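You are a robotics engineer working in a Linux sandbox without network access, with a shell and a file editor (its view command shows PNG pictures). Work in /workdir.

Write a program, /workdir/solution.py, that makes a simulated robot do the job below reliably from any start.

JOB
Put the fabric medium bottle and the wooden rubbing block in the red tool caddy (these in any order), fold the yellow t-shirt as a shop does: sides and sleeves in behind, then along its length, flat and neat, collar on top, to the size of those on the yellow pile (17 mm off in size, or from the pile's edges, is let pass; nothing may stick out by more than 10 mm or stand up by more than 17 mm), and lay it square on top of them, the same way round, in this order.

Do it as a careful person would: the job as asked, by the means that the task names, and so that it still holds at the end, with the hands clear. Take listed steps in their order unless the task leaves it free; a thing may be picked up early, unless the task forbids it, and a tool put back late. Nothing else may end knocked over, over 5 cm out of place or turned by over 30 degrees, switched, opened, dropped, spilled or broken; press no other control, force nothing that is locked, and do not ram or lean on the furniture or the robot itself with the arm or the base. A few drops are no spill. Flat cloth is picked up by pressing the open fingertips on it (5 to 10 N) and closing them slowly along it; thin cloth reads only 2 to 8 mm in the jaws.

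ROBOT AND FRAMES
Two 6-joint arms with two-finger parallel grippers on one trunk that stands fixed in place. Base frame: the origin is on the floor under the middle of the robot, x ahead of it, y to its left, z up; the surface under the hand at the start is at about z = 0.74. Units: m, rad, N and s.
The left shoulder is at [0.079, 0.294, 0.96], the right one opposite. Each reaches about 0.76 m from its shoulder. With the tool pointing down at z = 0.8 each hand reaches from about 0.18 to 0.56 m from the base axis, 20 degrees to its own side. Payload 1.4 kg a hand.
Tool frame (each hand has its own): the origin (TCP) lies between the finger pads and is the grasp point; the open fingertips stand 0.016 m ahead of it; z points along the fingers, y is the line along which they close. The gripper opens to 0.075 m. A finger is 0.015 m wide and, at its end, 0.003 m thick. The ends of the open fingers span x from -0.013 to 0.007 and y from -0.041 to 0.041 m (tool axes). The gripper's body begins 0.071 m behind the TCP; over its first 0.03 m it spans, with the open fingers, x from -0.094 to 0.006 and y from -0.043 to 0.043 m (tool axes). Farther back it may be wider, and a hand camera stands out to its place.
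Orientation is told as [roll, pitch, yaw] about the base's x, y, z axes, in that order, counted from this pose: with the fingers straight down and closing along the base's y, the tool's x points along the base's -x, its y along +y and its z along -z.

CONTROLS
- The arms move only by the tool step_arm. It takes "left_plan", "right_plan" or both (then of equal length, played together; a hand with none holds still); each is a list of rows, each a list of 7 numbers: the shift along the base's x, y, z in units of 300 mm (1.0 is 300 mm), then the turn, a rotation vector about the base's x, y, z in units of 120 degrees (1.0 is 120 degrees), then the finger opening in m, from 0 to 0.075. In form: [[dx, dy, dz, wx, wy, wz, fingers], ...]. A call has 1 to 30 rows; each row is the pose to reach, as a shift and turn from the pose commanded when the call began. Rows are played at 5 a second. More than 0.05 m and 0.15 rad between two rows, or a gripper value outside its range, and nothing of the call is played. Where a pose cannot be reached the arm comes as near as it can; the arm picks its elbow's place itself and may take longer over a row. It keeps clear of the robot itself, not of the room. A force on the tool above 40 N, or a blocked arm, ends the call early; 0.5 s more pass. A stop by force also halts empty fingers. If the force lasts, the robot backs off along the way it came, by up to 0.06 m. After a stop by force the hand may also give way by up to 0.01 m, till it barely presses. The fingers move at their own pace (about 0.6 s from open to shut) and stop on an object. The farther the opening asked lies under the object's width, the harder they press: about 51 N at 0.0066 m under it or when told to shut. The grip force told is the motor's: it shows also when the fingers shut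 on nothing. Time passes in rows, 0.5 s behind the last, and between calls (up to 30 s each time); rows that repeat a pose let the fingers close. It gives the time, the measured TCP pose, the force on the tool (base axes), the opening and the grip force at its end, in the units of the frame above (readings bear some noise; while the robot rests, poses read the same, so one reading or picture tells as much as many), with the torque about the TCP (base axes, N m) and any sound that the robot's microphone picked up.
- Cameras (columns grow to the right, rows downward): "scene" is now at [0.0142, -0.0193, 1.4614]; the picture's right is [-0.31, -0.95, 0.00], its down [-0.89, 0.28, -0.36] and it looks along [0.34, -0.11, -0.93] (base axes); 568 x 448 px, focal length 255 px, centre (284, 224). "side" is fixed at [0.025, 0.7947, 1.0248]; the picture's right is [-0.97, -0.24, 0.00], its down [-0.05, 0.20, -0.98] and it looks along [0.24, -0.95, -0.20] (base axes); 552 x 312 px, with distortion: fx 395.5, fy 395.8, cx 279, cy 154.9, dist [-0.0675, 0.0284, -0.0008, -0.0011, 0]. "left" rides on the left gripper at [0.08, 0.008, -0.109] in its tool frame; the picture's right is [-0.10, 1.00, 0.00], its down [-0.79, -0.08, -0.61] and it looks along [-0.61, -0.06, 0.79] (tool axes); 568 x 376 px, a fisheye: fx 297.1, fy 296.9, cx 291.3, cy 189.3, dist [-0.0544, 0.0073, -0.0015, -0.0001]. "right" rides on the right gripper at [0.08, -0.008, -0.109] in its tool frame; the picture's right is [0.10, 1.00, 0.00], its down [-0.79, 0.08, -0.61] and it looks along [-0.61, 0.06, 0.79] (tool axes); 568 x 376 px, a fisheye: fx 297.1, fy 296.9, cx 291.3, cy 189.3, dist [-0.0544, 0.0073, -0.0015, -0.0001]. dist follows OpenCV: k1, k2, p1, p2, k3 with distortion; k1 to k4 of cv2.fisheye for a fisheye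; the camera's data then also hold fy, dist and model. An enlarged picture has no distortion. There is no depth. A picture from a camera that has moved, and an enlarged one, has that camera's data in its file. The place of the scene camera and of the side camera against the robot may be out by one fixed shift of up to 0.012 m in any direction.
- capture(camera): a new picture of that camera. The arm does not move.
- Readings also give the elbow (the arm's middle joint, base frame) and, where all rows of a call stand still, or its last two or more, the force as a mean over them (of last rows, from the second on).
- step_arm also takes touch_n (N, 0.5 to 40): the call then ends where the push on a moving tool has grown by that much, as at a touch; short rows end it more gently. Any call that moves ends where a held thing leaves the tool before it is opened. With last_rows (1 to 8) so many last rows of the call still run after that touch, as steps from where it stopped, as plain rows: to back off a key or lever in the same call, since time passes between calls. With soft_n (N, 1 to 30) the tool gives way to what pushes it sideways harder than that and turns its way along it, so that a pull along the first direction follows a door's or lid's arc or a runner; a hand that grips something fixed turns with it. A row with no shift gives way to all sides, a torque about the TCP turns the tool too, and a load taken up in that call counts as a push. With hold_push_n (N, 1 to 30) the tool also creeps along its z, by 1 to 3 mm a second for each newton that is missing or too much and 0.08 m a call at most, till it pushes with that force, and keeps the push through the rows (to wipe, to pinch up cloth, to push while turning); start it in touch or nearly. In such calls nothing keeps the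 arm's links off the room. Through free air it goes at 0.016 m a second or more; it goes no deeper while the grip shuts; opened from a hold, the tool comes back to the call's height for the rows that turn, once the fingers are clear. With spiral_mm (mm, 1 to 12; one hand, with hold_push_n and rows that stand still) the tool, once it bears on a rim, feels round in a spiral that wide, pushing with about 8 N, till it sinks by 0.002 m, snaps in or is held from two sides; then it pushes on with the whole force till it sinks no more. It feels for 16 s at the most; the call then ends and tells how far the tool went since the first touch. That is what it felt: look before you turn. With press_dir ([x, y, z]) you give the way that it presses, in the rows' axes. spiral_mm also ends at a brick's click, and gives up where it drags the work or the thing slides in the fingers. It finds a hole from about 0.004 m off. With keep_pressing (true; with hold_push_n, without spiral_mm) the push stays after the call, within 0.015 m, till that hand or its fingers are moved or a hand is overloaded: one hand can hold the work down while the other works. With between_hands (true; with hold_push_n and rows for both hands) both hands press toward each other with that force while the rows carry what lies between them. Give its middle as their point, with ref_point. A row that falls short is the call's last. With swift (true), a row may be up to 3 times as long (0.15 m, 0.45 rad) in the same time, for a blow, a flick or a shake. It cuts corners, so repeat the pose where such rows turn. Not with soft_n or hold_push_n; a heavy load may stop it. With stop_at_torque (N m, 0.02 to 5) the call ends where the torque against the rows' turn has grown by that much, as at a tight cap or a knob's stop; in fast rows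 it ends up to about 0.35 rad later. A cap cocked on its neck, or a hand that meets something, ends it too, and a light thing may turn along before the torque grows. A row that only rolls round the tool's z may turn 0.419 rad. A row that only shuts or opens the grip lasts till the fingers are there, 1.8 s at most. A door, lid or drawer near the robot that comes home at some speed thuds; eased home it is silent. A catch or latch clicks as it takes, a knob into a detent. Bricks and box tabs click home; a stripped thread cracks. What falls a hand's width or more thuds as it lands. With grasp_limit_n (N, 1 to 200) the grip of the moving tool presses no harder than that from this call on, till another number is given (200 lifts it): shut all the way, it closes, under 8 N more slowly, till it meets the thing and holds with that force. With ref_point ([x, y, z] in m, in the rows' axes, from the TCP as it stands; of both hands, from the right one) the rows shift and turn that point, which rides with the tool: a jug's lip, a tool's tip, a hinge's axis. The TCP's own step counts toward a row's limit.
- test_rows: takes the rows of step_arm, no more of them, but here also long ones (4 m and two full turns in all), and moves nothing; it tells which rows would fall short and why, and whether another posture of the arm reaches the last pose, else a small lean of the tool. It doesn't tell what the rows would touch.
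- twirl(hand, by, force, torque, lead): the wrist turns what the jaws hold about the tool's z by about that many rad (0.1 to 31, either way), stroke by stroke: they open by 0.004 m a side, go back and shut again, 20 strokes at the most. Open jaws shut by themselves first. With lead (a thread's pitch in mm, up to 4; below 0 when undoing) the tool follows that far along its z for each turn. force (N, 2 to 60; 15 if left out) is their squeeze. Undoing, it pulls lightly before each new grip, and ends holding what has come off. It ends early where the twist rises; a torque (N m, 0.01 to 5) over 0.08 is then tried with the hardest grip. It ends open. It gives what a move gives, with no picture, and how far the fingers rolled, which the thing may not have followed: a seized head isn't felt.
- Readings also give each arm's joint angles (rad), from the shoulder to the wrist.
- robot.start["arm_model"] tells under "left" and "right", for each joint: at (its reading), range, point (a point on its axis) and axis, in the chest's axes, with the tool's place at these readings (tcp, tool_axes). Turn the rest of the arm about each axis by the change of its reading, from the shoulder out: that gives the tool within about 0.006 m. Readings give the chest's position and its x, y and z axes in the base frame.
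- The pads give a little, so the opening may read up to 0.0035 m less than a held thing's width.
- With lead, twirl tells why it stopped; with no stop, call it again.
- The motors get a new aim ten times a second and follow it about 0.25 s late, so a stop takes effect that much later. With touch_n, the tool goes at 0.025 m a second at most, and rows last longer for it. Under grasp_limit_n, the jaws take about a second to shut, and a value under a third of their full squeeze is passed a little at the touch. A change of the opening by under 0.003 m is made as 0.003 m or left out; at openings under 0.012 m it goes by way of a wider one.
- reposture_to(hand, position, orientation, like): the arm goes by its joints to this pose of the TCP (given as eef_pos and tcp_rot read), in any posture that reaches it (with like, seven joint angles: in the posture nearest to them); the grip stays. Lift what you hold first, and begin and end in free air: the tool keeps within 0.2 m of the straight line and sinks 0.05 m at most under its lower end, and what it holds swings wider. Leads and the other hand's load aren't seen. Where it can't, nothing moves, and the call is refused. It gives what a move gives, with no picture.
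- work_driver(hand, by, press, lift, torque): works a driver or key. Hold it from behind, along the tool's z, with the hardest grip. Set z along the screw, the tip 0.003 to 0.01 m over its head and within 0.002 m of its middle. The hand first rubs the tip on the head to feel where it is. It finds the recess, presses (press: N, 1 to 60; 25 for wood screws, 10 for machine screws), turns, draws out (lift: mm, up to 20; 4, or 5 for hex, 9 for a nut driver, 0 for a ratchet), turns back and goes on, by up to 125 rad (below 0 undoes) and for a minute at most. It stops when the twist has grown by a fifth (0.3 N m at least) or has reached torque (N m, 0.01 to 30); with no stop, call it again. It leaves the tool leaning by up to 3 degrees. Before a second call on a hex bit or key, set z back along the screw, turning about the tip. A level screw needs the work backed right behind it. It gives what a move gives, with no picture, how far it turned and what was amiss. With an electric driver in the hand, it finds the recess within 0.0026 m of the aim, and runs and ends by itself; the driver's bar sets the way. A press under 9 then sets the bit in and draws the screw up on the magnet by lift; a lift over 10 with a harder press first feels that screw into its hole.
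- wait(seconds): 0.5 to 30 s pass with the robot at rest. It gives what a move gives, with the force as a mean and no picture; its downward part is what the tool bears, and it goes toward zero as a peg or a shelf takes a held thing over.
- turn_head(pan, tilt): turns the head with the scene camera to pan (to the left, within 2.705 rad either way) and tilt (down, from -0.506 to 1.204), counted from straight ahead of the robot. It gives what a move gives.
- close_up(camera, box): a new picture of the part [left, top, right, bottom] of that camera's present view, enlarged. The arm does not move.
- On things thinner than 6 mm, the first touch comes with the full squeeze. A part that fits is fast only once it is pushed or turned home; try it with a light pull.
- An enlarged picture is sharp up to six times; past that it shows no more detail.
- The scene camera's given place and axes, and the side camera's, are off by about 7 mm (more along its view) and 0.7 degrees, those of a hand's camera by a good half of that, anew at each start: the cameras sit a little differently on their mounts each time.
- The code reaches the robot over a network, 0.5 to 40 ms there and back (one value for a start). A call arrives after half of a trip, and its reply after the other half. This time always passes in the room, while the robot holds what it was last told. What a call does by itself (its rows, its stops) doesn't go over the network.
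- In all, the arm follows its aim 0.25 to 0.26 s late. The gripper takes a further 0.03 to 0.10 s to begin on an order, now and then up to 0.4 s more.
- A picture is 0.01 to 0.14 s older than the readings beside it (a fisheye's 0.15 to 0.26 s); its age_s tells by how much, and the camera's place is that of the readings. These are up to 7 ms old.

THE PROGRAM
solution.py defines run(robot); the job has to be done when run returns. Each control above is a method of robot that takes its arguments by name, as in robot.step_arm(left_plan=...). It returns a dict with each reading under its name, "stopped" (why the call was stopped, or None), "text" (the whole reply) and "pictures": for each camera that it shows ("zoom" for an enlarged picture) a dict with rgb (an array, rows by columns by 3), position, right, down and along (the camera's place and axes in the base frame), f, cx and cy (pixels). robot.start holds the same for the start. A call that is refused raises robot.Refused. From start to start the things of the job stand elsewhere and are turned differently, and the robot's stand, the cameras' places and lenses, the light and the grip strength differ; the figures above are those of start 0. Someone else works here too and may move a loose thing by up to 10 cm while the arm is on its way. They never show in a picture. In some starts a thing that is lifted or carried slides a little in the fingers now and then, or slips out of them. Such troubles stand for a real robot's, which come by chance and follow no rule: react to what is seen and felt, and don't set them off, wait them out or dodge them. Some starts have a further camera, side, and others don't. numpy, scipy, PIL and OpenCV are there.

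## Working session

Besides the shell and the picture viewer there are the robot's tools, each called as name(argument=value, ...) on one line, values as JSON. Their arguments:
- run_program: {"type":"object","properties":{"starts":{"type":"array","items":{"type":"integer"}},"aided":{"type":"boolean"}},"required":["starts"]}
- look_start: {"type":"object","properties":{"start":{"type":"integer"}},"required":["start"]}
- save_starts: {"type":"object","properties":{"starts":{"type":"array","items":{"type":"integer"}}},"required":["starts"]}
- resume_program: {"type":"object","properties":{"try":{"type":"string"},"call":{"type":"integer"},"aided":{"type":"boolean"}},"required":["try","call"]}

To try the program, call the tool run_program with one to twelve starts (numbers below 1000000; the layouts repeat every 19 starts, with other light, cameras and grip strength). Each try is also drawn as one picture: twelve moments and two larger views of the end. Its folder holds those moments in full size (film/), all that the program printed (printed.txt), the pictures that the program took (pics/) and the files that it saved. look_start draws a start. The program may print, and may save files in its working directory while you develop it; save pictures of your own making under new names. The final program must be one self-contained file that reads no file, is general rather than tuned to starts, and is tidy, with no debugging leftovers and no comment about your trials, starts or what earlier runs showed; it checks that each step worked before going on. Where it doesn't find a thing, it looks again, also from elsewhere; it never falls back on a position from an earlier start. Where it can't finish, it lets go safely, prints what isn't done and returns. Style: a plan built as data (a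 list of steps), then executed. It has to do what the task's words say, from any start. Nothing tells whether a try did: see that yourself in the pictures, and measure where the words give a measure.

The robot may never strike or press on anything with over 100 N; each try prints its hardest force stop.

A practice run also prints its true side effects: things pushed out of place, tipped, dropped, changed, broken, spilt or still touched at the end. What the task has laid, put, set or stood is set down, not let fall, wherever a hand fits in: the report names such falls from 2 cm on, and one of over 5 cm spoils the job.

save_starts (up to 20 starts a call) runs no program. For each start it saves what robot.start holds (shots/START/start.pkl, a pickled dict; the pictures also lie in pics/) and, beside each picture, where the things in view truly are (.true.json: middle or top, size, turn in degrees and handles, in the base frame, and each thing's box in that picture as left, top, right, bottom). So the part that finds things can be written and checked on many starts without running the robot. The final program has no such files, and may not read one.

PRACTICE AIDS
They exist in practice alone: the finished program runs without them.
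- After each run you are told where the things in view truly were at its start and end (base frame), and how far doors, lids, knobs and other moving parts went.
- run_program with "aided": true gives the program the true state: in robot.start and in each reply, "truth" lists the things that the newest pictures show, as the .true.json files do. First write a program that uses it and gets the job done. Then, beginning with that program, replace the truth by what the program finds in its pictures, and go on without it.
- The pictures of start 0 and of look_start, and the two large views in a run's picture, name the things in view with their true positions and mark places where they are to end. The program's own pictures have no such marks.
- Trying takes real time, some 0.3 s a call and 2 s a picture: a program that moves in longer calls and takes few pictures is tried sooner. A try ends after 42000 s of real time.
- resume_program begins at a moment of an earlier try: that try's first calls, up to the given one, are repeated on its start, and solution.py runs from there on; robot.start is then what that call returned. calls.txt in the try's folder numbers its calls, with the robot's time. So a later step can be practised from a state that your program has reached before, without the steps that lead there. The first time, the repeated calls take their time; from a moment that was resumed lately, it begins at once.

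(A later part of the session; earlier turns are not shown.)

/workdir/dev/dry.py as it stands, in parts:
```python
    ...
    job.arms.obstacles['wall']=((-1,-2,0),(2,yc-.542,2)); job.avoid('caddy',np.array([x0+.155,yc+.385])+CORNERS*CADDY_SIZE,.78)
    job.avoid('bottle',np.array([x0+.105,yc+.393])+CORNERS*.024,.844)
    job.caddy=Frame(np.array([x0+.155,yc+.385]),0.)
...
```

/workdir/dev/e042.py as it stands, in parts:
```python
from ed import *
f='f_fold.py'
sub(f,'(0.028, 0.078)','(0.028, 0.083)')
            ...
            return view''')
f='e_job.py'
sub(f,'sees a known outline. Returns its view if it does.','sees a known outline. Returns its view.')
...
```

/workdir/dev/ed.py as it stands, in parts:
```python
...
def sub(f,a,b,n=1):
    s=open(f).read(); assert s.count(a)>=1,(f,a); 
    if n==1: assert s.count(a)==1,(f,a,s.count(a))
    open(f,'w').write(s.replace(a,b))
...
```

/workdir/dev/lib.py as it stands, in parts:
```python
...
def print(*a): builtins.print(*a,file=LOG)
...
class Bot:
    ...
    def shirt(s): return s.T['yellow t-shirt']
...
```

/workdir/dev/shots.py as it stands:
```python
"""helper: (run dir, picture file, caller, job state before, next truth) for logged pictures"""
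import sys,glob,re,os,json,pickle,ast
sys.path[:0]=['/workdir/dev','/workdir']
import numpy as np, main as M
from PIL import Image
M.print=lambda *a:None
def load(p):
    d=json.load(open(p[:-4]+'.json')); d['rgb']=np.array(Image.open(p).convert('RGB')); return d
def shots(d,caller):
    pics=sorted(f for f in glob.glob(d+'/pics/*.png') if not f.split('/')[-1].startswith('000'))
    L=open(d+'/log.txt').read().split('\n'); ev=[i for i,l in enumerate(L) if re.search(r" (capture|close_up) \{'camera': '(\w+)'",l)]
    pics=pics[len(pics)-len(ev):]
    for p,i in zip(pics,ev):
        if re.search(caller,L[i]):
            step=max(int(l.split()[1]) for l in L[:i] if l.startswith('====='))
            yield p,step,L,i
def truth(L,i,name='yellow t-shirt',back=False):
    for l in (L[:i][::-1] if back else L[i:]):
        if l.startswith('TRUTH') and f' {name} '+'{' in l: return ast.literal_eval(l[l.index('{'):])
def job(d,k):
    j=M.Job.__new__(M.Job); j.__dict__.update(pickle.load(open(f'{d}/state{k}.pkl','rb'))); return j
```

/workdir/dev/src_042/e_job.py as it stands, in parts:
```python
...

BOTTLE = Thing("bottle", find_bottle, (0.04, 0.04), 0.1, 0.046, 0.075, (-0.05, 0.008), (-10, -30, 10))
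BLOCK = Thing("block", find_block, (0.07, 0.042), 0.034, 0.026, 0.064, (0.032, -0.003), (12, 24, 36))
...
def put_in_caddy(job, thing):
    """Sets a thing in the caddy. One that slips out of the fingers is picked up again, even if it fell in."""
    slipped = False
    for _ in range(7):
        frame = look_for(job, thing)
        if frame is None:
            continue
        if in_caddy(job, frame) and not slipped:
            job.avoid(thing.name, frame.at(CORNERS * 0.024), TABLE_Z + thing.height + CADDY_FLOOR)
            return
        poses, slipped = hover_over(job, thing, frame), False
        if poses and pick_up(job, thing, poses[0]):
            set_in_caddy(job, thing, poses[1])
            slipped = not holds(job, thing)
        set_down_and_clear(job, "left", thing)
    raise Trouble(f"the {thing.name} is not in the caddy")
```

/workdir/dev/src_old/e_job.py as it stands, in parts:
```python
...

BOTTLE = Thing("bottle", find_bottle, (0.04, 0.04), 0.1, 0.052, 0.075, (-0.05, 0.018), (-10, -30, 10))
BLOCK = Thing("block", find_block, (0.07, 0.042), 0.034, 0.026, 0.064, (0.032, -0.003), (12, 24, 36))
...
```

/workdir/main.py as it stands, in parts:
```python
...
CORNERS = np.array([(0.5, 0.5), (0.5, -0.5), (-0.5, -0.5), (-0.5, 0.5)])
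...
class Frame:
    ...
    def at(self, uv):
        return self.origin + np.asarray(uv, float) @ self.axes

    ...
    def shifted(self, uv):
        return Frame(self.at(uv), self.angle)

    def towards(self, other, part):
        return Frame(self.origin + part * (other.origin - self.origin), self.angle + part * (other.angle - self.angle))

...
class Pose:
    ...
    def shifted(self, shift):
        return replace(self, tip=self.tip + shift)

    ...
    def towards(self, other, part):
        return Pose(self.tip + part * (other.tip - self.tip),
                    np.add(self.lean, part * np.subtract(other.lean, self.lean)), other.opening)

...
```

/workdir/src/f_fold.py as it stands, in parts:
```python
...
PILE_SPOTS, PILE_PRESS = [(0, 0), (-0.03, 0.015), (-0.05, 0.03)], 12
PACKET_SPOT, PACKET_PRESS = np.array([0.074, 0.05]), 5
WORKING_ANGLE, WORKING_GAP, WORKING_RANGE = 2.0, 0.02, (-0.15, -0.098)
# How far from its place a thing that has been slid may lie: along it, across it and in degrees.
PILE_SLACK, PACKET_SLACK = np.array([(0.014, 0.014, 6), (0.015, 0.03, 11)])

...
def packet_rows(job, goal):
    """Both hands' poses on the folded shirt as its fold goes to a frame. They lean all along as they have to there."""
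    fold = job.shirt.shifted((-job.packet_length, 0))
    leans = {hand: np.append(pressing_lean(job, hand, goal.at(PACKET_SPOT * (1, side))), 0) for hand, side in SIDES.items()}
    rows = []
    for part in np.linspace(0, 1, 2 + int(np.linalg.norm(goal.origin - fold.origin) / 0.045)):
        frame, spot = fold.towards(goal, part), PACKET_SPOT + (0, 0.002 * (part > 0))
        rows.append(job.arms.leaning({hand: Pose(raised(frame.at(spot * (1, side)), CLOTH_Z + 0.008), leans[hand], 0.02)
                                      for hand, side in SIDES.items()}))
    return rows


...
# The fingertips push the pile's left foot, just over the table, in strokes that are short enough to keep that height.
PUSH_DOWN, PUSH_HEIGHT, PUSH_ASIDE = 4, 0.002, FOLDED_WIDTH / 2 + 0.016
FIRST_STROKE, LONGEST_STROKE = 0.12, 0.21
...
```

View /workdir/dev/t.png

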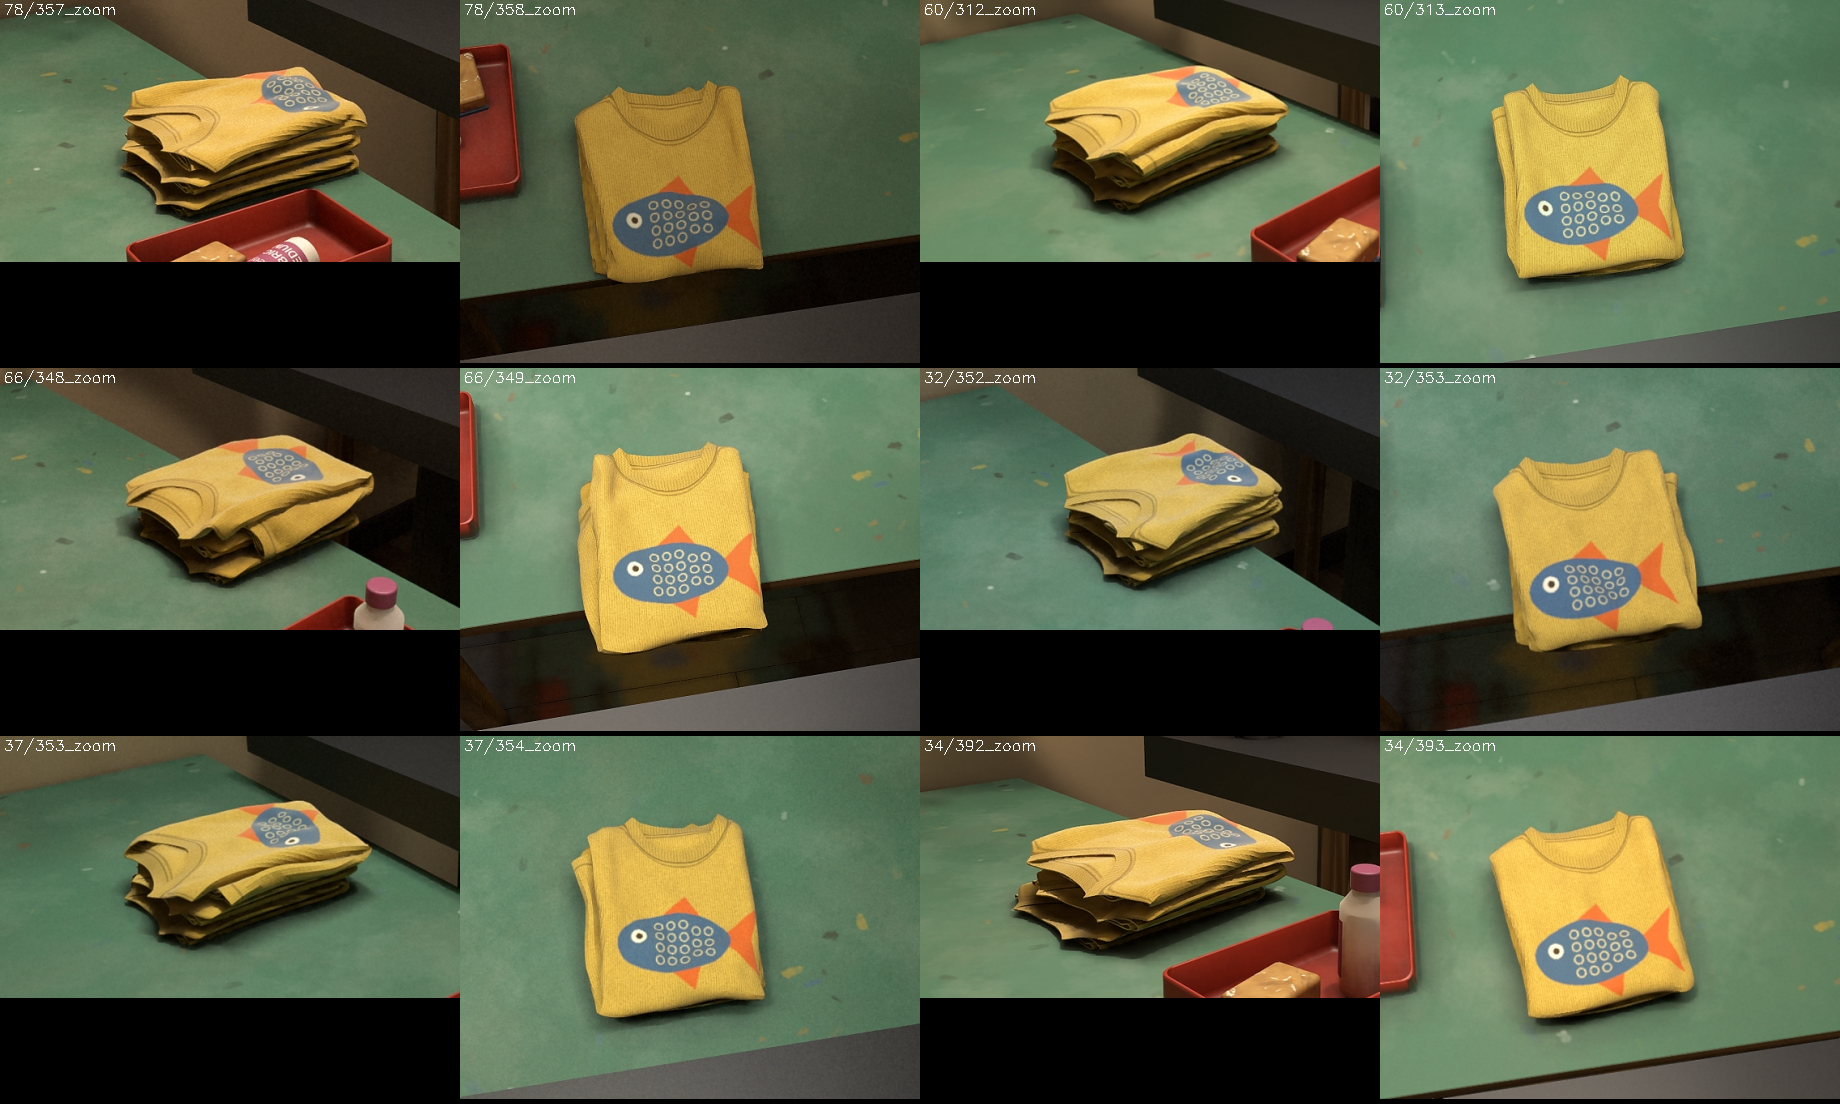

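```bash
cd /workdir; cat dev/ed.py; cat > dev/e043.py <<'E'
from ed import *
sub('e_job.py','0.075, (-0.05, 0.008), (-10, -30, 10))','0.075, (-0.05, 0.018), (-10, -30, 10))')
sub('e_job.py','frame.at(CORNERS * 0.024)','frame.at(CORNERS * thing.size)')
sub('f_fold.py','PACKET_SPOT, PACKET_PRESS = np.array([0.074, 0.05]), 5\n','''PACKET_SPOT, PACKET_PRESS = np.array([0.074, 0.05]), 5
# How far to the left of its fingertips the left hand's camera needs room while it leans over the shirt.
CAMERA_SWEEP = 0.18
''')
sub('f_fold.py','''    rows = []
    for part in np.linspace(0, 1, 2 +''','''    room = job.arms.obstacles[BOTTLE.name][0][1] - CAMERA_SWEEP - fold.at(PACKET_SPOT)[1]
    rows = []
    for part in np.linspace(0, 1, 2 +''')
sub('f_fold.py','frame, spot = fold.towards(goal, part), PACKET_SPOT + (0, 0.002 * (part > 0))','frame, spot = fold.towards(goal, part).shifted((0, np.clip(room, -0.014, 0.0))), PACKET_SPOT + (0, 0.002 * (part > 0))')
sub('f_fold.py','PUSH_ASIDE = 4, 0.002,','PUSH_ASIDE = 4, 0.004,')
E
cd src && PYTHONPATH=/workdir/dev python3 ../dev/e043.py && cd .. && sh dev/build.sh; sed -i "s/np.array(\[x0+.105,yc+.393\])+CORNERS\*.024/np.array([x0+.105,yc+.403])+CORNERS*.04/" dev/dry.py; timeout 300 python3 dev/dry.py -q -w 2 12 8 2>&1 | cut -c1-200 | tail -30; ls dev/*.py | tr '\n' ' ' | cut -c1-1500
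```

```text
import re
def sub(f,a,b,n=1):
    s=open(f).read(); assert s.count(a)>=1,(f,a); 
    if n==1: assert s.count(a)==1,(f,a,s.count(a))
    open(f,'w').write(s.replace(a,b))
def between(f,a,b,new):
    s=open(f).read(); i=s.index(a); j=s.index(b,i) if b else len(s)
    open(f,'w').write(s[:i]+new+s[j:])
== 2 (0.293, -0.29, 0.425, -0.682, 3)
      worst push_shirt_out (-0.006, 'left', 'caddy', 1) [ 0.333 -0.087  0.748]
      worst push_shirt_out (-0.011, 'left', 'caddy', 1) [ 0.347 -0.087  0.748]
      worst push_shirt_out (-0.009, 'left', 'caddy', 1) [ 0.563 -0.096  0.742]
  push_shirt_out  t=20 cpu=0.9 {'slackL': 0.023, 'slackR': 0.044, 'gap': 0.025, 'room': -0.011, 'turn': 0}
== 12 (0.193, -0.24, 0.345, -0.611, 5)
      worst push_shirt_out (-0.004, 'left', 'caddy', 1) [ 0.452 -0.07   0.748]
      worst push_shirt_out (-0.007, 'left', 'caddy', 1) [ 0.466 -0.069  0.748]
  push_shirt_out  t=20 cpu=0.6 {'slackL': 0.023, 'slackR': 0.045, 'gap': 0.024, 'room': -0.007, 'turn': 0}
== 8 (0.293, -0.24, 0.416, -0.618, 8)
dev/an1.py dev/an10.py dev/an100.py dev/an101.py dev/an102.py dev/an103.py dev/an104.py dev/an105.py dev/an106.py dev/an11.py dev/an12.py dev/an13.py dev/an14.py dev/an15.py dev/an16.py dev/an17.py dev/an2.py dev/an20.py dev/an21.py dev/an22.py dev/an23.py dev/an24.py dev/an25.py dev/an3.py dev/an30.py dev/an31.py dev/an32.py dev/an33.py dev/an4.py dev/an40.py dev/an41.py dev/an42.py dev/an43.py dev/an44.py dev/an45.py dev/an5.py dev/an50.py dev/an51.py dev/an52.py dev/an6.py dev/an60.py dev/an61.py dev/an62.py dev/an63.py dev/an64.py dev/an7.py dev/an70.py dev/an71.py dev/an72.py dev/an73.py dev/an74.py dev/an75.py dev/an76.py dev/an8.py dev/an80.py dev/an9.py dev/an90.py dev/an91.py dev/an92.py dev/an93.py dev/an94.py dev/an95.py dev/an96.py dev/an97.py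 dev/an98.py dev/an99.py dev/cam.py dev/dry.py dev/dry_stubs.py dev/dryret.py dev/e039.py dev/e040.py dev/e041.py dev/e042.py dev/e043.py dev/ed.py dev/fin.py dev/final.py dev/grid.py dev/grips.py dev/harness.py dev/hk.py dev/kin.py dev/kin0.py dev/kv.py dev/lib.py dev/main_018.py dev/main_021.py dev/mock.py dev/mont.py dev/om.py dev/pk.py dev/rt.py dev/see.py dev/sheet.py dev/shots.py dev/sol019.py dev/sol025.py dev/sol027.py dev/sol028.py dev/sol031.py dev/sol032.py dev/sol034.py dev/sol035.py dev/sol036.py dev/sol037.py dev/sol038.py dev/sol039.py dev/sol040.py dev/sol041.py dev/sol042.py dev/t_print.py dev/tr.py dev/zo.py 
```

```bash
cd /workdir; cat dev/grips.py | head -30; ls shots | wc -l; timeout 250 python3 dev/grips.py 2>&1 | cut -c1-200 | tail -45
```

```text
import sys,json,glob,pickle; sys.path[:0]=['/workdir/dev','/workdir']
import numpy as np, main as M
from main import *
np.set_printoptions(precision=3,suppress=True,linewidth=190)
class R: start=pickle.load(open('/workdir/shots/0/start.pkl','rb'))
for k in range(19):
    T={t['name']:t for t in json.load(open(glob.glob(f'/workdir/shots/{k}/pics/*scene.true.json')[0]))['things']}
    if not all(n in T for n in('fabric medium bottle','wooden rubbing block','red tool caddy')): print(k,'missing'); continue
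    job=Job(R); fr=lambda n:Frame(np.array(T[n]['centre'][:2]),(T[n]['yaw']+180)%180-90)
    job.caddy=fr('red tool caddy'); job.avoid('caddy',job.caddy.at(CORNERS*CADDY_SIZE),.78)
    job.things={BOTTLE:fr('fabric medium bottle'),BLOCK:fr('wooden rubbing block')}
    out=[]
    for th in(BOTTLE,BLOCK):
        f=job.things[th]; g=grips(job,th,f)
        out.append(f"{f.origin} "+(f"{np.round(g[0].lean)} {np.round(g[1].lean)} room {finger_room(job,th,Frame(g[0].tcp[:2],g[0].lean[0]))*1000:.0f}" if g else 'NONE'))
        job.things[th]=Frame(job.caddy.at(th.place),job.caddy.angle+12)
        if th is BOTTLE: job.avoid('bottle',job.things[th].at(CORNERS*.024),.844)
    g=grips(job,BLOCK,job.things[BLOCK]); out.append(str(g and np.round(g[0].lean)))
    print(k,round(job.caddy.angle),' | '.join(out))
19
0 0 [0.211 0.114] [4. 0. 0.] [-10.   0.   0.] room 20 | [0.313 0.108] [16.  0.  0.] [12.  0.  0.] room 38 | [12.  0.  0.]
1 0 [0.267 0.031] [-37.   0.   0.] [-10.   0.   0.] room 55 | [0.437 0.059] [44.  0.  0.] [12.  0.  0.] room 46 | [12.  0.  0.]
2 0 [ 0.3   -0.044] [-39.   0.   0.] [-10.   0.   0.] room 51 | [ 0.458 -0.025] [-22.  12.   0.] [12. 12.  0.] room 23 | [12.  0.  0.]
3 0 [0.197 0.044] [-3.  0.  0.] [-10.   0.   0.] room 7 | [0.294 0.024] [-25.   0.   0.] [12.  0.  0.] room 74 | [12.  0.  0.]
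4 0 [0.442 0.109] [-19.   0.   0.] [-10.   0.   0.] room 33 | [0.563 0.14 ] [ 7. 16.  0.] [12. 16.  0.] room 8 | [12.  2.  0.]
5 0 [0.242 0.024] [-40.   0.   0.] [-10.   0.   0.] room 28 | [0.387 0.066] [41.  0.  0.] [12.  0.  0.] room 38 | [12.  0.  0.]
6 0 [0.325 0.129] [-53.   0.   0.] [-10.   0.   0.] room 27 | [0.465 0.129] [31.  0.  0.] [12.  0.  0.] room 21 | [12.  0.  0.]
7 0 [0.397 0.075] [-44.   0.   0.] [-10.   0.   0.] room 26 | [0.487 0.021] [38. 10.  0.] [12. 10.  0.] room 81 | [12.  0.  0.]
8 0 [0.376 0.038] [-68.   0.   0.] [-10.   0.   0.] room 27 | [0.529 0.032] [ 1. 20.  0.] [12. 20.  0.] room 13 | [12.  0.  0.]
9 0 [0.438 0.046] [-24.   0.   0.] [-10.   0.   0.] room 42 | [0.526 0.044] [-5. 16.  0.] [12. 16.  0.] room 51 | [12.  4.  0.]
10 0 [0.328 0.014] [-33.   0.   0.] [-10.   0.   0.] room 48 | [0.43  0.013] [19.  0.  0.] [12.  0.  0.] room 84 | [12.  0.  0.]
11 0 [ 0.247 -0.004] [-41.   0.   0.] [-10.   0.   0.] room 32 | [0.406 0.013] [27.  0.  0.] [12.  0.  0.] room 36 | [12.  0.  0.]
12 0 [0.248 0.003] [-40.   0.   0.] [-10.   0.   0.] room 34 | [ 0.365 -0.035] [11.  0.  0.] [12.  0.  0.] room 81 | [12.  0.  0.]
13 0 [0.375 0.123] [-11.   0.   0.] [-10.   0.   0.] room 27 | [0.545 0.115] [21. 14.  0.] [12. 14.  0.] room 32 | [12.  2.  0.]
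14 0 [ 0.364 -0.038] [-34.   0.   0.] [-10.   0.   0.] room 34 | [ 0.527 -0.011] [-4. 24.  0.] [12. 24.  0.] room 8 | [12.  0.  0.]
15 0 [0.348 0.028] [-50.   0.   0.] [-10.   0.   0.] room 26 | [ 0.374 -0.037] [-8.  0.  0.] [12.  0.  0.] room 82 | [12.  0.  0.]
16 0 [0.33  0.092] [-26.   0.   0.] [-10.   0.   0.] room 36 | [0.419 0.131] [3. 0. 0.] [12.  0.  0.] room 14 | [12.  0.  0.]
17 0 [ 0.247 -0.006] [-41.   0.   0.] [-10.   0.   0.] room 32 | [0.443 0.043] [0. 0. 0.] [12.  0.  0.] room 7 | [12.  0.  0.]
18 0 [0.271 0.187] [-70.   0.   0.] [-10.   0.   0.] room 29 | [0.315 0.126] [-4.  0.  0.] [12.  0.  0.] room 69 | [12.  0.  0.]
```

```bash
cd /workdir; sed -i "s/CORNERS\*.024),.844)/CORNERS*.04),.848)/" dev/grips.py; timeout 250 python3 dev/grips.py 2>&1 | awk -F'|' '{print $2 "|" $3}' | cut -c1-120; cp -r src dev/src_043; cp dev/final.py solution.py; grep -n "hook\|DEV\|open(\|import" solution.py; python3 -c "import solution"
```

```text
 [0.313 0.108] [16.  0.  0.] [12.  0.  0.] room 38 | [12.  0.  0.]
 [0.437 0.059] [44.  0.  0.] [12.  0.  0.] room 46 | [12.  0.  0.]
 [ 0.458 -0.025] [-22.  12.   0.] [24. 12.  0.] room 23 | [12.  0.  0.]
 [0.294 0.024] [-25.   0.   0.] [12.  0.  0.] room 74 | [12.  0.  0.]
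 [0.563 0.14 ] [ 7. 16.  0.] [24. 16.  0.] room 8 | [12.  2.  0.]
 [0.387 0.066] [41.  0.  0.] [12.  0.  0.] room 38 | [12.  0.  0.]
 [0.465 0.129] [31.  0.  0.] [12.  0.  0.] room 21 | [12.  0.  0.]
 [0.487 0.021] [38. 10.  0.] [24. 10.  0.] room 81 | [12.  0.  0.]
 [0.529 0.032] [ 1. 20.  0.] [24. 20.  0.] room 13 | [12.  0.  0.]
 [0.526 0.044] [-5. 16.  0.] [24. 16.  0.] room 51 | [12.  4.  0.]
 [0.43  0.013] [19.  0.  0.] [12.  0.  0.] room 84 | [12.  0.  0.]
 [0.406 0.013] [27.  0.  0.] [12.  0.  0.] room 36 | [12.  0.  0.]
 [ 0.365 -0.035] [11.  0.  0.] [12.  0.  0.] room 81 | [12.  0.  0.]
 [0.545 0.115] [21. 14.  0.] [24. 14.  0.] room 32 | [12.  2.  0.]
 [ 0.527 -0.011] [-4. 24.  0.] [24. 24.  0.] room 8 | [12.  0.  0.]
 [ 0.374 -0.037] [-8.  0.  0.] [12.  0.  0.] room 82 | [12.  0.  0.]
 [0.419 0.131] [3. 0. 0.] [12.  0.  0.] room 14 | [12.  0.  0.]
 [0.443 0.043] [0. 0. 0.] [12.  0.  0.] room 7 | [12.  0.  0.]
 [0.315 0.126] [-4.  0.  0.] [12.  0.  0.] room 69 | [12.  0.  0.]
9:import copy
10:import itertools
11:from dataclasses import dataclass, replace
13:import cv2
14:import numpy as np
15:from scipy import ndimage
16:from scipy.spatial import cKDTree
17:from scipy.spatial.transform import Rotation
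```

```bash
cd /workdir/src; python3 - <<'E'
import sys; sys.path.insert(0,'/workdir/dev')
from ed import *
sub('e_job.py','frame.at(CORNERS * thing.size)','frame.at(CORNERS * 0.024)')
sub('f_fold.py','''# How far to the left of its fingertips the left hand's camera needs room while it leans over the shirt.
CAMERA_SWEEP = 0.18
''','''# How far the left fingertips keep from the bottle's cap, so that the camera of the leaning hand passes the bottle.
CAMERA_SWEEP = 0.19
''')
E
cd ..; sh dev/build.sh; rm -r dev/src_043; cp -r src dev/src_043; cp dev/final.py solution.py; sed -i "s/CORNERS\*.04,.844/CORNERS*.024,.844/" dev/dry.py; sed -i "s/CORNERS\*.04),.848)/CORNERS*.024),.848)/" dev/grips.py; timeout 300 python3 dev/dry.py -q 2 0 2>&1 | cut -c1-200 | tail; python3 -c "import solution"
```

```text
== 2 (0.293, -0.29, 0.425, -0.682, 3)
  push_shirt_out  t=20 cpu=0.8 {'slackL': 0.022, 'slackR': 0.044, 'gap': 0.025, 'room': -0.011, 'turn': 0}
== 0 (0.193, -0.14, 0.338, -0.506, 10)
```

run_program(starts=[109,114,118,126,131,116], aided=false)

```text
start 109: the program ran to its end; ended at 453 s after 389 calls; force stops 0; side effects: none; picture: runs/043_start109/film.png
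truly, at the start (base frame, m): fabric medium bottle middle [0.364, -0.038, 0.79], turned -62.0 degrees; tool caddy top [0.448, 0.095, 0.744], turned -90.0 degrees; wooden rubbing block middle [0.527, -0.011, 0.757], turned -94.0 degrees; yellow t-shirt middle [0.524, -0.29, 0.742], its own corners (two of the hem, then the upper outer ends) [[0.293, -0.123, 0.742], [0.293, -0.456, 0.742], [0.639, -0.542, 0.743], [0.639, -0.038, 0.743]], the middle of its top edge [0.727, -0.29, 0.742], 100% lying open; red tool caddy middle [0.448, 0.095, 0.76], turned -90.0 degrees
truly, at the end (base frame, m): fabric medium bottle middle [0.403, 0.116, 0.794], turned -38.0 degrees; tool caddy top [0.448, 0.096, 0.744], turned -90.0 degrees; wooden rubbing block middle [0.497, 0.099, 0.761], turned -79.0 degrees; yellow t-shirt middle [0.438, -0.668, 0.795], its own corners (two of the hem, then the upper outer ends) [[0.524, -0.669, 0.791], [0.524, -0.677, 0.79], [0.501, -0.6, 0.787], [0.487, -0.709, 0.798]], the middle of its top edge [0.543, -0.685, 0.785], 25% lying open
Done.

start 114: the program ran to its end; ended at 318 s after 269 calls; force stops 0; side effects: none; picture: runs/043_start114/film.png
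truly, at the start (base frame, m): fabric medium bottle middle [0.211, 0.114, 0.79], turned -95.0 degrees; tool caddy top [0.348, 0.245, 0.744], turned -90.0 degrees; wooden rubbing block middle [0.313, 0.108, 0.757], turned -74.0 degrees; yellow t-shirt middle [0.424, -0.14, 0.742], its own corners (two of the hem, then the upper outer ends) [[0.193, 0.027, 0.742], [0.193, -0.306, 0.742], [0.539, -0.392, 0.743], [0.539, 0.113, 0.743]], the middle of its top edge [0.627, -0.14, 0.742], 100% lying open; red tool caddy middle [0.348, 0.245, 0.76], turned -90.0 degrees
truly, at the end (base frame, m): fabric medium bottle middle [0.299, 0.266, 0.794], turned -110.0 degrees; tool caddy top [0.348, 0.245, 0.744], turned -90.0 degrees; wooden rubbing block middle [0.385, 0.244, 0.761], turned -79.0 degrees; yellow t-shirt middle [0.33, -0.494, 0.793], its own corners (two of the hem, then the upper outer ends) [[0.43, -0.459, 0.791], [0.428, -0.494, 0.792], [0.359, -0.416, 0.791], [0.376, -0.551, 0.801]], the middle of its top edge [0.439, -0.493, 0.792], 26% lying open; red tool caddy middle [0.348, 0.245, 0.76], turned -90.0 degrees
Done.

start 118: the program ran to its end; ended at 380 s after 313 calls; force stops 0; side effects: none; picture: runs/043_start118/film.png
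truly, at the start (base frame, m): fabric medium bottle middle [0.442, 0.109, 0.79], turned -67.0 degrees; tool caddy top [0.498, 0.245, 0.744], turned -90.0 degrees; wooden rubbing block middle [0.563, 0.14, 0.757], turned -83.0 degrees; yellow t-shirt middle [0.574, -0.14, 0.742], its own corners (two of the hem, then the upper outer ends) [[0.343, 0.027, 0.742], [0.343, -0.306, 0.742], [0.689, -0.392, 0.743], [0.689, 0.112, 0.743]], the middle of its top edge [0.777, -0.14, 0.742], 100% lying open; red tool caddy middle [0.498, 0.245, 0.76], turned -90.0 degrees; folded yellow t-shirt middle [0.443, -0.469, 0.771], turned -92.0 degrees; folded yellow t-shirt middle [0.453, -0.468, 0.75], turned -94.0 degrees
truly, at the end (base frame, m): fabric medium bottle middle [0.449, 0.263, 0.794], turned -57.0 degrees; tool caddy top [0.498, 0.245, 0.744], turned -90.0 degrees; wooden rubbing block middle [0.54, 0.244, 0.761], turned -75.0 degrees; yellow t-shirt middle [0.404, -0.457, 0.793], its own corners (two of the hem, then the upper outer ends) [[0.493, -0.413, 0.796], [0.493, -0.468, 0.791], [0.463, -0.394, 0.791], [0.45, -0.517, 0.801]], the middle of its top edge [0.515, -0.45, 0.783], 27% lying open; red tool caddy middle [0.498, 0.245, 0.76], turned -90.0 degrees
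Done.

start 126: the program ran to its end; ended at 380 s after 323 calls; force stops 0; side effects: none; picture: runs/043_start126/film.png
truly, at the start (base frame, m): fabric medium bottle middle [0.248, 0.003, 0.79], turned -98.0 degrees; tool caddy top [0.348, 0.145, 0.744], turned -90.0 degrees; wooden rubbing block middle [0.365, -0.035, 0.757], turned -79.0 degrees; yellow t-shirt middle [0.424, -0.24, 0.742], its own corners (two of the hem, then the upper outer ends) [[0.193, -0.073, 0.742], [0.193, -0.406, 0.742], [0.539, -0.492, 0.743], [0.539, 0.013, 0.743]], the middle of its top edge [0.627, -0.24, 0.742], 100% lying open; red tool caddy middle [0.348, 0.145, 0.76], turned -90.0 degrees
truly, at the end (base frame, m): fabric medium bottle middle [0.304, 0.158, 0.794], turned -68.0 degrees; tool caddy top [0.348, 0.145, 0.744], turned -90.0 degrees; wooden rubbing block middle [0.384, 0.139, 0.761], turned -78.0 degrees; yellow t-shirt middle [0.325, -0.61, 0.793], its own corners (two of the hem, then the upper outer ends) [[0.422, -0.61, 0.79], [0.421, -0.634, 0.791], [0.364, -0.552, 0.791], [0.372, -0.666, 0.795]], the middle of its top edge [0.435, -0.627, 0.79], 26% lying open; flank fin middle [0.528, 0.574, 0.771], turned -90.0 degrees; title plaque middle [0.468, 0.625, 0.767], turned -90.0 degrees; winder middle [0.588, 0.58, 0.774], turned -90.0 degrees
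Done.

start 131: the program ran to its end; ended at 373 s after 309 calls; force stops 0; side effects: none; picture: runs/043_start131/film.png
truly, at the start (base frame, m): fabric medium bottle middle [0.247, -0.006, 0.79], turned -114.0 degrees; tool caddy top [0.348, 0.145, 0.744], turned -90.0 degrees; wooden rubbing block middle [0.443, 0.043, 0.757], turned -90.0 degrees; yellow t-shirt middle [0.424, -0.24, 0.742], its own corners (two of the hem, then the upper outer ends) [[0.193, -0.073, 0.742], [0.193, -0.406, 0.742], [0.539, -0.492, 0.743], [0.539, 0.012, 0.743]], the middle of its top edge [0.627, -0.24, 0.742], 100% lying open; title plaque middle [0.468, 0.625, 0.767], turned -90.0 degrees; flank fin middle [0.528, 0.574, 0.771], turned -90.0 degrees; little crown middle [0.528, 0.675, 0.771], turned -90.0 degrees; winder middle [0.588, 0.58, 0.774], turned -90.0 degrees; slotted board middle [0.558, 0.625, 0.752], turned -90.0 degrees; flank fin middle [0.588, 0.669, 0.771], turned -90.0 degrees; tail fin middle [0.648, 0.571, 0.78], turned -90.0 degrees; dorsal fin middle [0.648, 0.673, 0.773], turned -90.0 degrees; red tool caddy middle [0.348, 0.145, 0.76], turned -90.0 degrees; lacquered plinth middle [0.548, 0.86, 0.808], turned -90.0 degrees
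truly, at the end (base frame, m): fabric medium bottle middle [0.301, 0.156, 0.794], turned -84.0 degrees; tool caddy top [0.348, 0.147, 0.744], turned -89.0 degrees; wooden rubbing block middle [0.388, 0.137, 0.761], turned -77.0 degrees; yellow t-shirt middle [0.285, -0.64, 0.794], its own corners (two of the hem, then the upper outer ends) [[0.361, -0.661, 0.792], [0.361, -0.687, 0.792], [0.346, -0.582, 0.795], [0.325, -0.699, 0.795]], the middle of its top edge [0.396, -0.669, 0.783], 27% lying open; flank fin middle [0.528, 0.574, 0.771], turned -90.0 degrees; title plaque middle [0.468, 0.625, 0.767], turned -90.0 degrees
Done.

start 116: the program ran to its end; ended at 408 s after 342 calls; force stops 0; side effects: none; picture: runs/043_start116/film.png
truly, at the start (base frame, m): fabric medium bottle middle [0.3, -0.044, 0.79], turned -109.0 degrees; tool caddy top [0.448, 0.095, 0.744], turned -90.0 degrees; wooden rubbing block middle [0.458, -0.025, 0.757], turned -112.0 degrees; yellow t-shirt middle [0.524, -0.29, 0.742], its own corners (two of the hem, then the upper outer ends) [[0.293, -0.123, 0.742], [0.293, -0.456, 0.742], [0.639, -0.542, 0.743], [0.639, -0.038, 0.743]], the middle of its top edge [0.727, -0.29, 0.742], 100% lying open; red tool caddy middle [0.448, 0.095, 0.76], turned -90.0 degrees
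truly, at the end (base frame, m): fabric medium bottle middle [0.408, 0.113, 0.794], turned -81.0 degrees; tool caddy top [0.448, 0.095, 0.744], turned -90.0 degrees; wooden rubbing block middle [0.492, 0.09, 0.761], turned -78.0 degrees; yellow t-shirt middle [0.387, -0.666, 0.798], its own corners (two of the hem, then the upper outer ends) [[0.493, -0.664, 0.789], [0.407, -0.687, 0.783], [0.435, -0.61, 0.798], [0.44, -0.719, 0.795]], the middle of its top edge [0.497, -0.686, 0.783], 25% lying open; title plaque middle [0.568, 0.575, 0.767], turned -90.0 degrees
Done.
```

```bash
cd /workdir; ls runs/043_start109 runs/043_start109/film; python3 - <<'E'
from PIL import Image
im=Image.open('/workdir/runs/043_start109/film.png'); print(im.size)
E
tail -30 runs/043_start109/calls.txt | cut -c1-160; cat dev/an95.py | head -60
```

```text
runs/043_start109:
calls.txt
film
film.png
pics
printed.txt
solution.py

runs/043_start109/film:
00_0s.png
01_16s.png
02_39s.png
03_61s.png
04_82s.png
05_106s.png
06_144s.png
07_179s.png
08_227s.png
09_286s.png
10_378s.png
11_453s.png
(1280, 1000)
360 409.0 s step_arm
361 410.1 s step_arm
362 411.3 s step_arm
363 412.4 s step_arm
364 413.5 s step_arm
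365 415.8 s step_arm
366 416.6 s step_arm
367 417.3 s step_arm
368 417.4 s test_rows
369 421.4 s step_arm
370 425.1 s step_arm
371 425.9 s reposture_to
372 425.9 s close_up
373 426.2 s test_rows
374 432.5 s step_arm
375 433.2 s step_arm
376 435.1 s step_arm
377 436.2 s step_arm
378 437.4 s step_arm
379 438.5 s step_arm
380 439.6 s step_arm
381 440.7 s step_arm
382 443.1 s step_arm
383 443.8 s step_arm
384 444.5 s step_arm
385 444.7 s test_rows
386 448.5 s step_arm
387 452.2 s step_arm
388 453.0 s reposture_to
389 453.0 s close_up
from shots import *
from main import *
from builtins import print
import cv2
out=[]
for rs in sys.argv[1:]:
    d='/workdir/runs/'+rs; j=job(d,9); best=None
    for p,step,L,i in shots(d,"'scene'"):
        if step==10 and 'see_print' in L[i] or step==9 and L[i-3:i] and any('HOOK done' in l for l in L[i-4:i]): best=(p,L,i); break
    if not best: continue
    p,L,i=best; view=j.scene_view(load(p)); rgb=load(p)['rgb']
    grid=j.pile.at(grid_over((-.15,.15,-.14,.14),.0007))
    im=np.dstack([view.laid(rgb[...,c],grid,.792) for c in range(3)]).astype(np.uint8)
    for a,b,col in((.1145,.0945,(255,255,255)),):
        cv2.rectangle(im,(int((.14-b)/.0007),int((.15-a)/.0007)),(int((.14+b)/.0007),int((.15+a)/.0007)),col,1)
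    im=np.ascontiguousarray(im[::-1,::-1]); cv2.putText(im,rs,(4,14),0,.5,(255,255,255)); out.append(im)
n=5; out+=[out[0]*0]*(-len(out)%n)
Image.fromarray(np.vstack([np.hstack(out[k:k+n]) for k in range(0,len(out),n)])).save('/workdir/dev/t.png')
```

View /workdir/runs/043_start109/film.png

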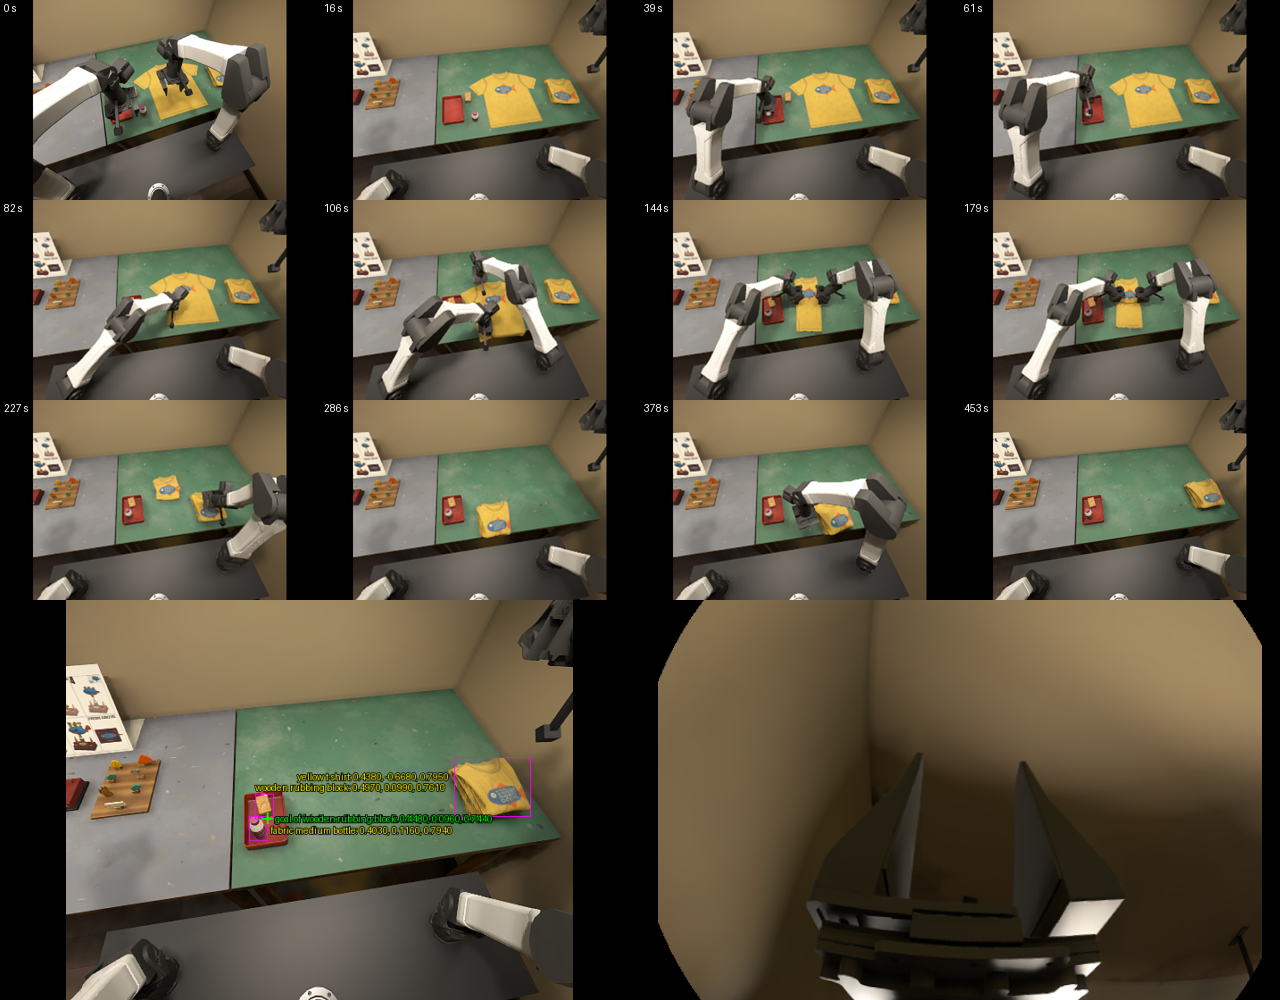

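```bash
cd /workdir; cat dev/shots.py; cat src/c_find.py; for s in 109 116; do ls runs/043_start$s/pics | grep png | tr '\n' ' ' | sed 's/.png//g'; echo; done
```

```text
"""helper: (run dir, picture file, caller, job state before, next truth) for logged pictures"""
import sys,glob,re,os,json,pickle,ast
sys.path[:0]=['/workdir/dev','/workdir']
import numpy as np, main as M
from PIL import Image
M.print=lambda *a:None
def load(p):
    d=json.load(open(p[:-4]+'.json')); d['rgb']=np.array(Image.open(p).convert('RGB')); return d
def shots(d,caller):
    pics=sorted(f for f in glob.glob(d+'/pics/*.png') if not f.split('/')[-1].startswith('000'))
    L=open(d+'/log.txt').read().split('\n'); ev=[i for i,l in enumerate(L) if re.search(r" (capture|close_up) \{'camera': '(\w+)'",l)]
    pics=pics[len(pics)-len(ev):]
    for p,i in zip(pics,ev):
        if re.search(caller,L[i]):
            step=max(int(l.split()[1]) for l in L[:i] if l.startswith('====='))
            yield p,step,L,i
def truth(L,i,name='yellow t-shirt',back=False):
    for l in (L[:i][::-1] if back else L[i:]):
        if l.startswith('TRUTH') and f' {name} '+'{' in l: return ast.literal_eval(l[l.index('{'):])
def job(d,k):
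    j=M.Job.__new__(M.Job); j.__dict__.update(pickle.load(open(f'{d}/state{k}.pkl','rb'))); return j

# ---------------------------------------------------------------- finding things

# The left half of the flat shirt: u from the hem to the collar, v from the middle line.
HALF_SHIRT = np.array([(0, 0), (0, 0.1665), (0.2605, 0.1665), (0.2463, 0.2037), (0.336, 0.26), (0.345, 0.255),
                       (0.398, 0.1645), (0.4263, 0.0943), (0.4364, 0.0683), (0.4496, 0.0544),
                       (0.438, 0.035), (0.434, 0)])
SHIRT_OUTLINE = trace(np.vstack([HALF_SHIRT * [1, -1], HALF_SHIRT[-2::-1]]), CLOTH_Z)
SHIRT_LENGTH, SHIRT_MIDDLE, PRINT_ON_SHIRT = 0.45, np.array([0.227, 0.0]), np.array([0.276, 0.017])
PRINT_FROM_COLLAR = PRINT_ON_SHIRT - (SHIRT_LENGTH, 0)

# A shirt of the pile, from its middle: its four sides and the oval of its print.
FOLDED_LENGTH, FOLDED_WIDTH = 0.227, 0.184
PRINT_ON_PILE, PRINT_RADII = np.array([-0.057, 0.017]), np.array([0.0355, 0.057])
CIRCLE = unit(np.arange(0, 360, 2)).T
# What the cameras see of the pile against the table: its right side and its collar; and its print.
PILE_RIM = [(-0.09, -0.087), (-0.07, -0.09), (-0.01, -0.094), (0.087, -0.091), (0.0914, -0.085), (0.099, -0.058),
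            (0.109, -0.044), (0.102, -0.025), (0.0974, 0.002), (0.102, 0.035), (0.1095, 0.053), (0.103, 0.06)]
PILE_OUTLINE = np.vstack([trace(PILE_RIM, PILE_Z - 0.009), trace(PRINT_ON_PILE + CIRCLE[::-1] * PRINT_RADII, PILE_Z - 0.002, 1)])
# The seam round the front of the neck, from the point between the collar's tips.
NECK_SEAM = 0.061 * unit(np.arange(104, 257, 2)).T - (0.0075, 0)

CADDY_SIZE, CADDY_HEIGHT = np.array([0.19, 0.13]), 0.04


def cloth_patches(view, box, heights, least_area, cell=0.001):
    cloth = view.colour("cloth") | view.colour("orange")
    if not cloth.any():
        return []
    lit = view.light > np.percentile(view.light[cloth], 75) - 1.0
    return view.patches(ndimage.binary_closing(cloth & lit, iterations=2), box, heights, least_area, cell)


def guess_shirt(view):
    """A rough frame for the flat shirt: the origin in the middle of the hem, u toward the collar."""
    patches = cloth_patches(view, TABLE_AREA, [CLOTH_Z], 0.12, cell=0.003)
    if not patches:
        return None
    edges = cKDTree(chart(view, box_round(patches[0], 0.02), CLOTH_Z)[:, :2])
    frames = [Frame(patches[0].mean(0), angle).shifted(-SHIRT_MIDDLE) for angle in range(-180, 180, 4)]
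    return min(frames, key=lambda frame: np.minimum(edges.query(frame.at(SHIRT_OUTLINE[::4, :2]))[0], 0.03).mean())


def fit_outline(view, guess, outline, tilt=1e-4, least=200):
    """The frame in which an outline lies on the cloth, and the error in the camera's height and tilt that it shows."""
    fit = register(view, guess.place(outline), view.position, np.diag([0.03, 0.03, tilt, tilt, tilt, 0.1]) ** 2)
    if fit.matched < least:
        return None
    turn, foot = -np.degrees(fit.motion[5]), view.position[:2]
    frame = Frame(Frame(foot, turn).at(guess.origin - foot - fit.motion[:2]), guess.angle + turn)
    return frame, fit.motion * [0, 0, 1, 1, 1, 0]


def find_prints(view, box, z):
    """The frames of the blue ovals on the shirts' chests: u toward the collar, the long axis along v."""
    on_cloth = ndimage.binary_fill_holes(view.colour("cloth") | view.colour("orange") | view.colour("blue"))
    for oval in view.patches(ndimage.binary_closing(view.colour("print") & on_cloth, iterations=2), box, [z], 0.004):
        spreads, axes = np.linalg.eigh(np.cov(oval.T))
        if 2 * np.sqrt(spreads[1]) < 1.3 * PRINT_RADII[1]:
            yield Frame(oval.mean(0), (heading(axes[:, 0]) + 90) % 180 - 90)


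def find_collar(view, guess, z):
    """The point between the collar's tips, which lie on the table near the origin of a frame."""
    patches = cloth_patches(view, box_round(guess.origin, 0.13), [z], 0.002)
    if not patches:
        raise Trouble("the collar is not in view")
    points = np.vstack(patches)
    for _ in range(2):
        u, v = guess.local(points).T
        tips = [points[np.where((abs(side * v - 0.055) < 0.028) & (u < 0.07), u, -1).argmax()] for side in (1, -1)]
        guess = Frame(np.mean(tips, 0), guess.angle)
    return guess.origin


def find_neck(view, guess, z, reach=0.05):
    """The same point, found by the seam round the neck, which may be half hidden and lie over other cloth."""
    grid = guess.at(grid_over(box_round([0, 0], reach + 0.08), 0.001))
    light = cv2.GaussianBlur(view.laid(view.light, grid, z), (0, 0), 0.7)
    cloth = ndimage.binary_erosion(view.laid(view.colour("cloth"), grid, z) > 0.5, iterations=4)
    seams = np.minimum(cv2.morphologyEx(light, cv2.MORPH_BLACKHAT, np.ones((5, 5))), 0.1) * cloth
    seams = cv2.GaussianBlur(seams, (0, 0), 1.8) - cv2.GaussianBlur(seams, (0, 0), 5)
    votes = np.mean([np.roll(seams, -shift, (0, 1)) for shift in np.round(NECK_SEAM * 1000).astype(int)], 0)[80:-80, 80:-80]
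    print("votes", votes.max())  # DEV
    return grid[80:-80, 80:-80].reshape(-1, 2)[votes.argmax()] if votes.max() > 0.005 else None


def find_caddy(view, box):
    for patch in view.patches(ndimage.binary_closing(view.colour("caddy"), iterations=3), box,
                              [TABLE_Z + 0.008, TABLE_Z + CADDY_HEIGHT - 0.002], 0.008, cell=0.002):
        frame, *size = rectangle(patch)
        if np.abs(size - CADDY_SIZE).max() < 0.028:
            return frame
    return None


def find_bottle(view, box):
    """The frame of the standing bottle, found by its cap, the brightest pink patch."""
    caps = [patch for patch in view.patches(view.colour("cap"), box, [TABLE_Z + 0.094, TABLE_Z + 0.1], 0.00015)
            if rectangle(patch)[1] < 0.04]
    caps.sort(key=lambda patch: view.sample(view.light, raised(patch, TABLE_Z + 0.1)).mean())
    return Frame(caps[-1].mean(0), 0.0) if caps else None


def find_block(view, box):
    """The frame of the block, u along its length."""
    wood = ndimage.binary_closing(view.colour("wood") & ~view.colour("cloth"), iterations=2)
    for patch in view.patches(wood, box, [TABLE_Z + 0.024, TABLE_Z + 0.034], 0.0015):
        frame, length, width = rectangle(patch)
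        if 0.05 < length < 0.09 and 0.02 < width < 0.058:
            return frame
    return None
000_left 000_right 000_scene 000_side 007_scene 008_zoom 011_left 012_right 019_scene 020_zoom 021_zoom 024_left 028_left 040_left 051_zoom 052_zoom 055_left 059_left 071_left 082_zoom 083_zoom 084_zoom 088_left 105_zoom 109_left 120_zoom 124_right 148_zoom 151_left 152_right 160_left 161_right 170_left 171_right 180_left 181_right 189_left 190_right 210_zoom 230_zoom 231_zoom 247_zoom 262_zoom 263_zoom 267_left 268_right 274_left 275_right 282_zoom 285_zoom 288_zoom 291_zoom 292_zoom 295_zoom 305_zoom 333_zoom 361_zoom 362_zoom 379_zoom 397_zoom 415_zoom 433_zoom 
000_left 000_right 000_scene 000_side 007_scene 008_zoom 011_left 012_right 019_scene 020_zoom 021_zoom 024_left 028_left 041_left 052_zoom 053_zoom 056_left 060_left 072_left 083_zoom 084_zoom 085_zoom 089_left 106_zoom 109_left 121_zoom 124_right 148_zoom 151_left 152_right 160_left 161_right 170_left 171_right 180_left 181_right 192_zoom 213_zoom 214_zoom 231_zoom 246_zoom 247_zoom 251_left 252_right 259_left 260_right 267_zoom 270_zoom 273_zoom 276_zoom 277_zoom 280_zoom 290_zoom 316_zoom 317_zoom 334_zoom 350_zoom 366_zoom 383_zoom 
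```

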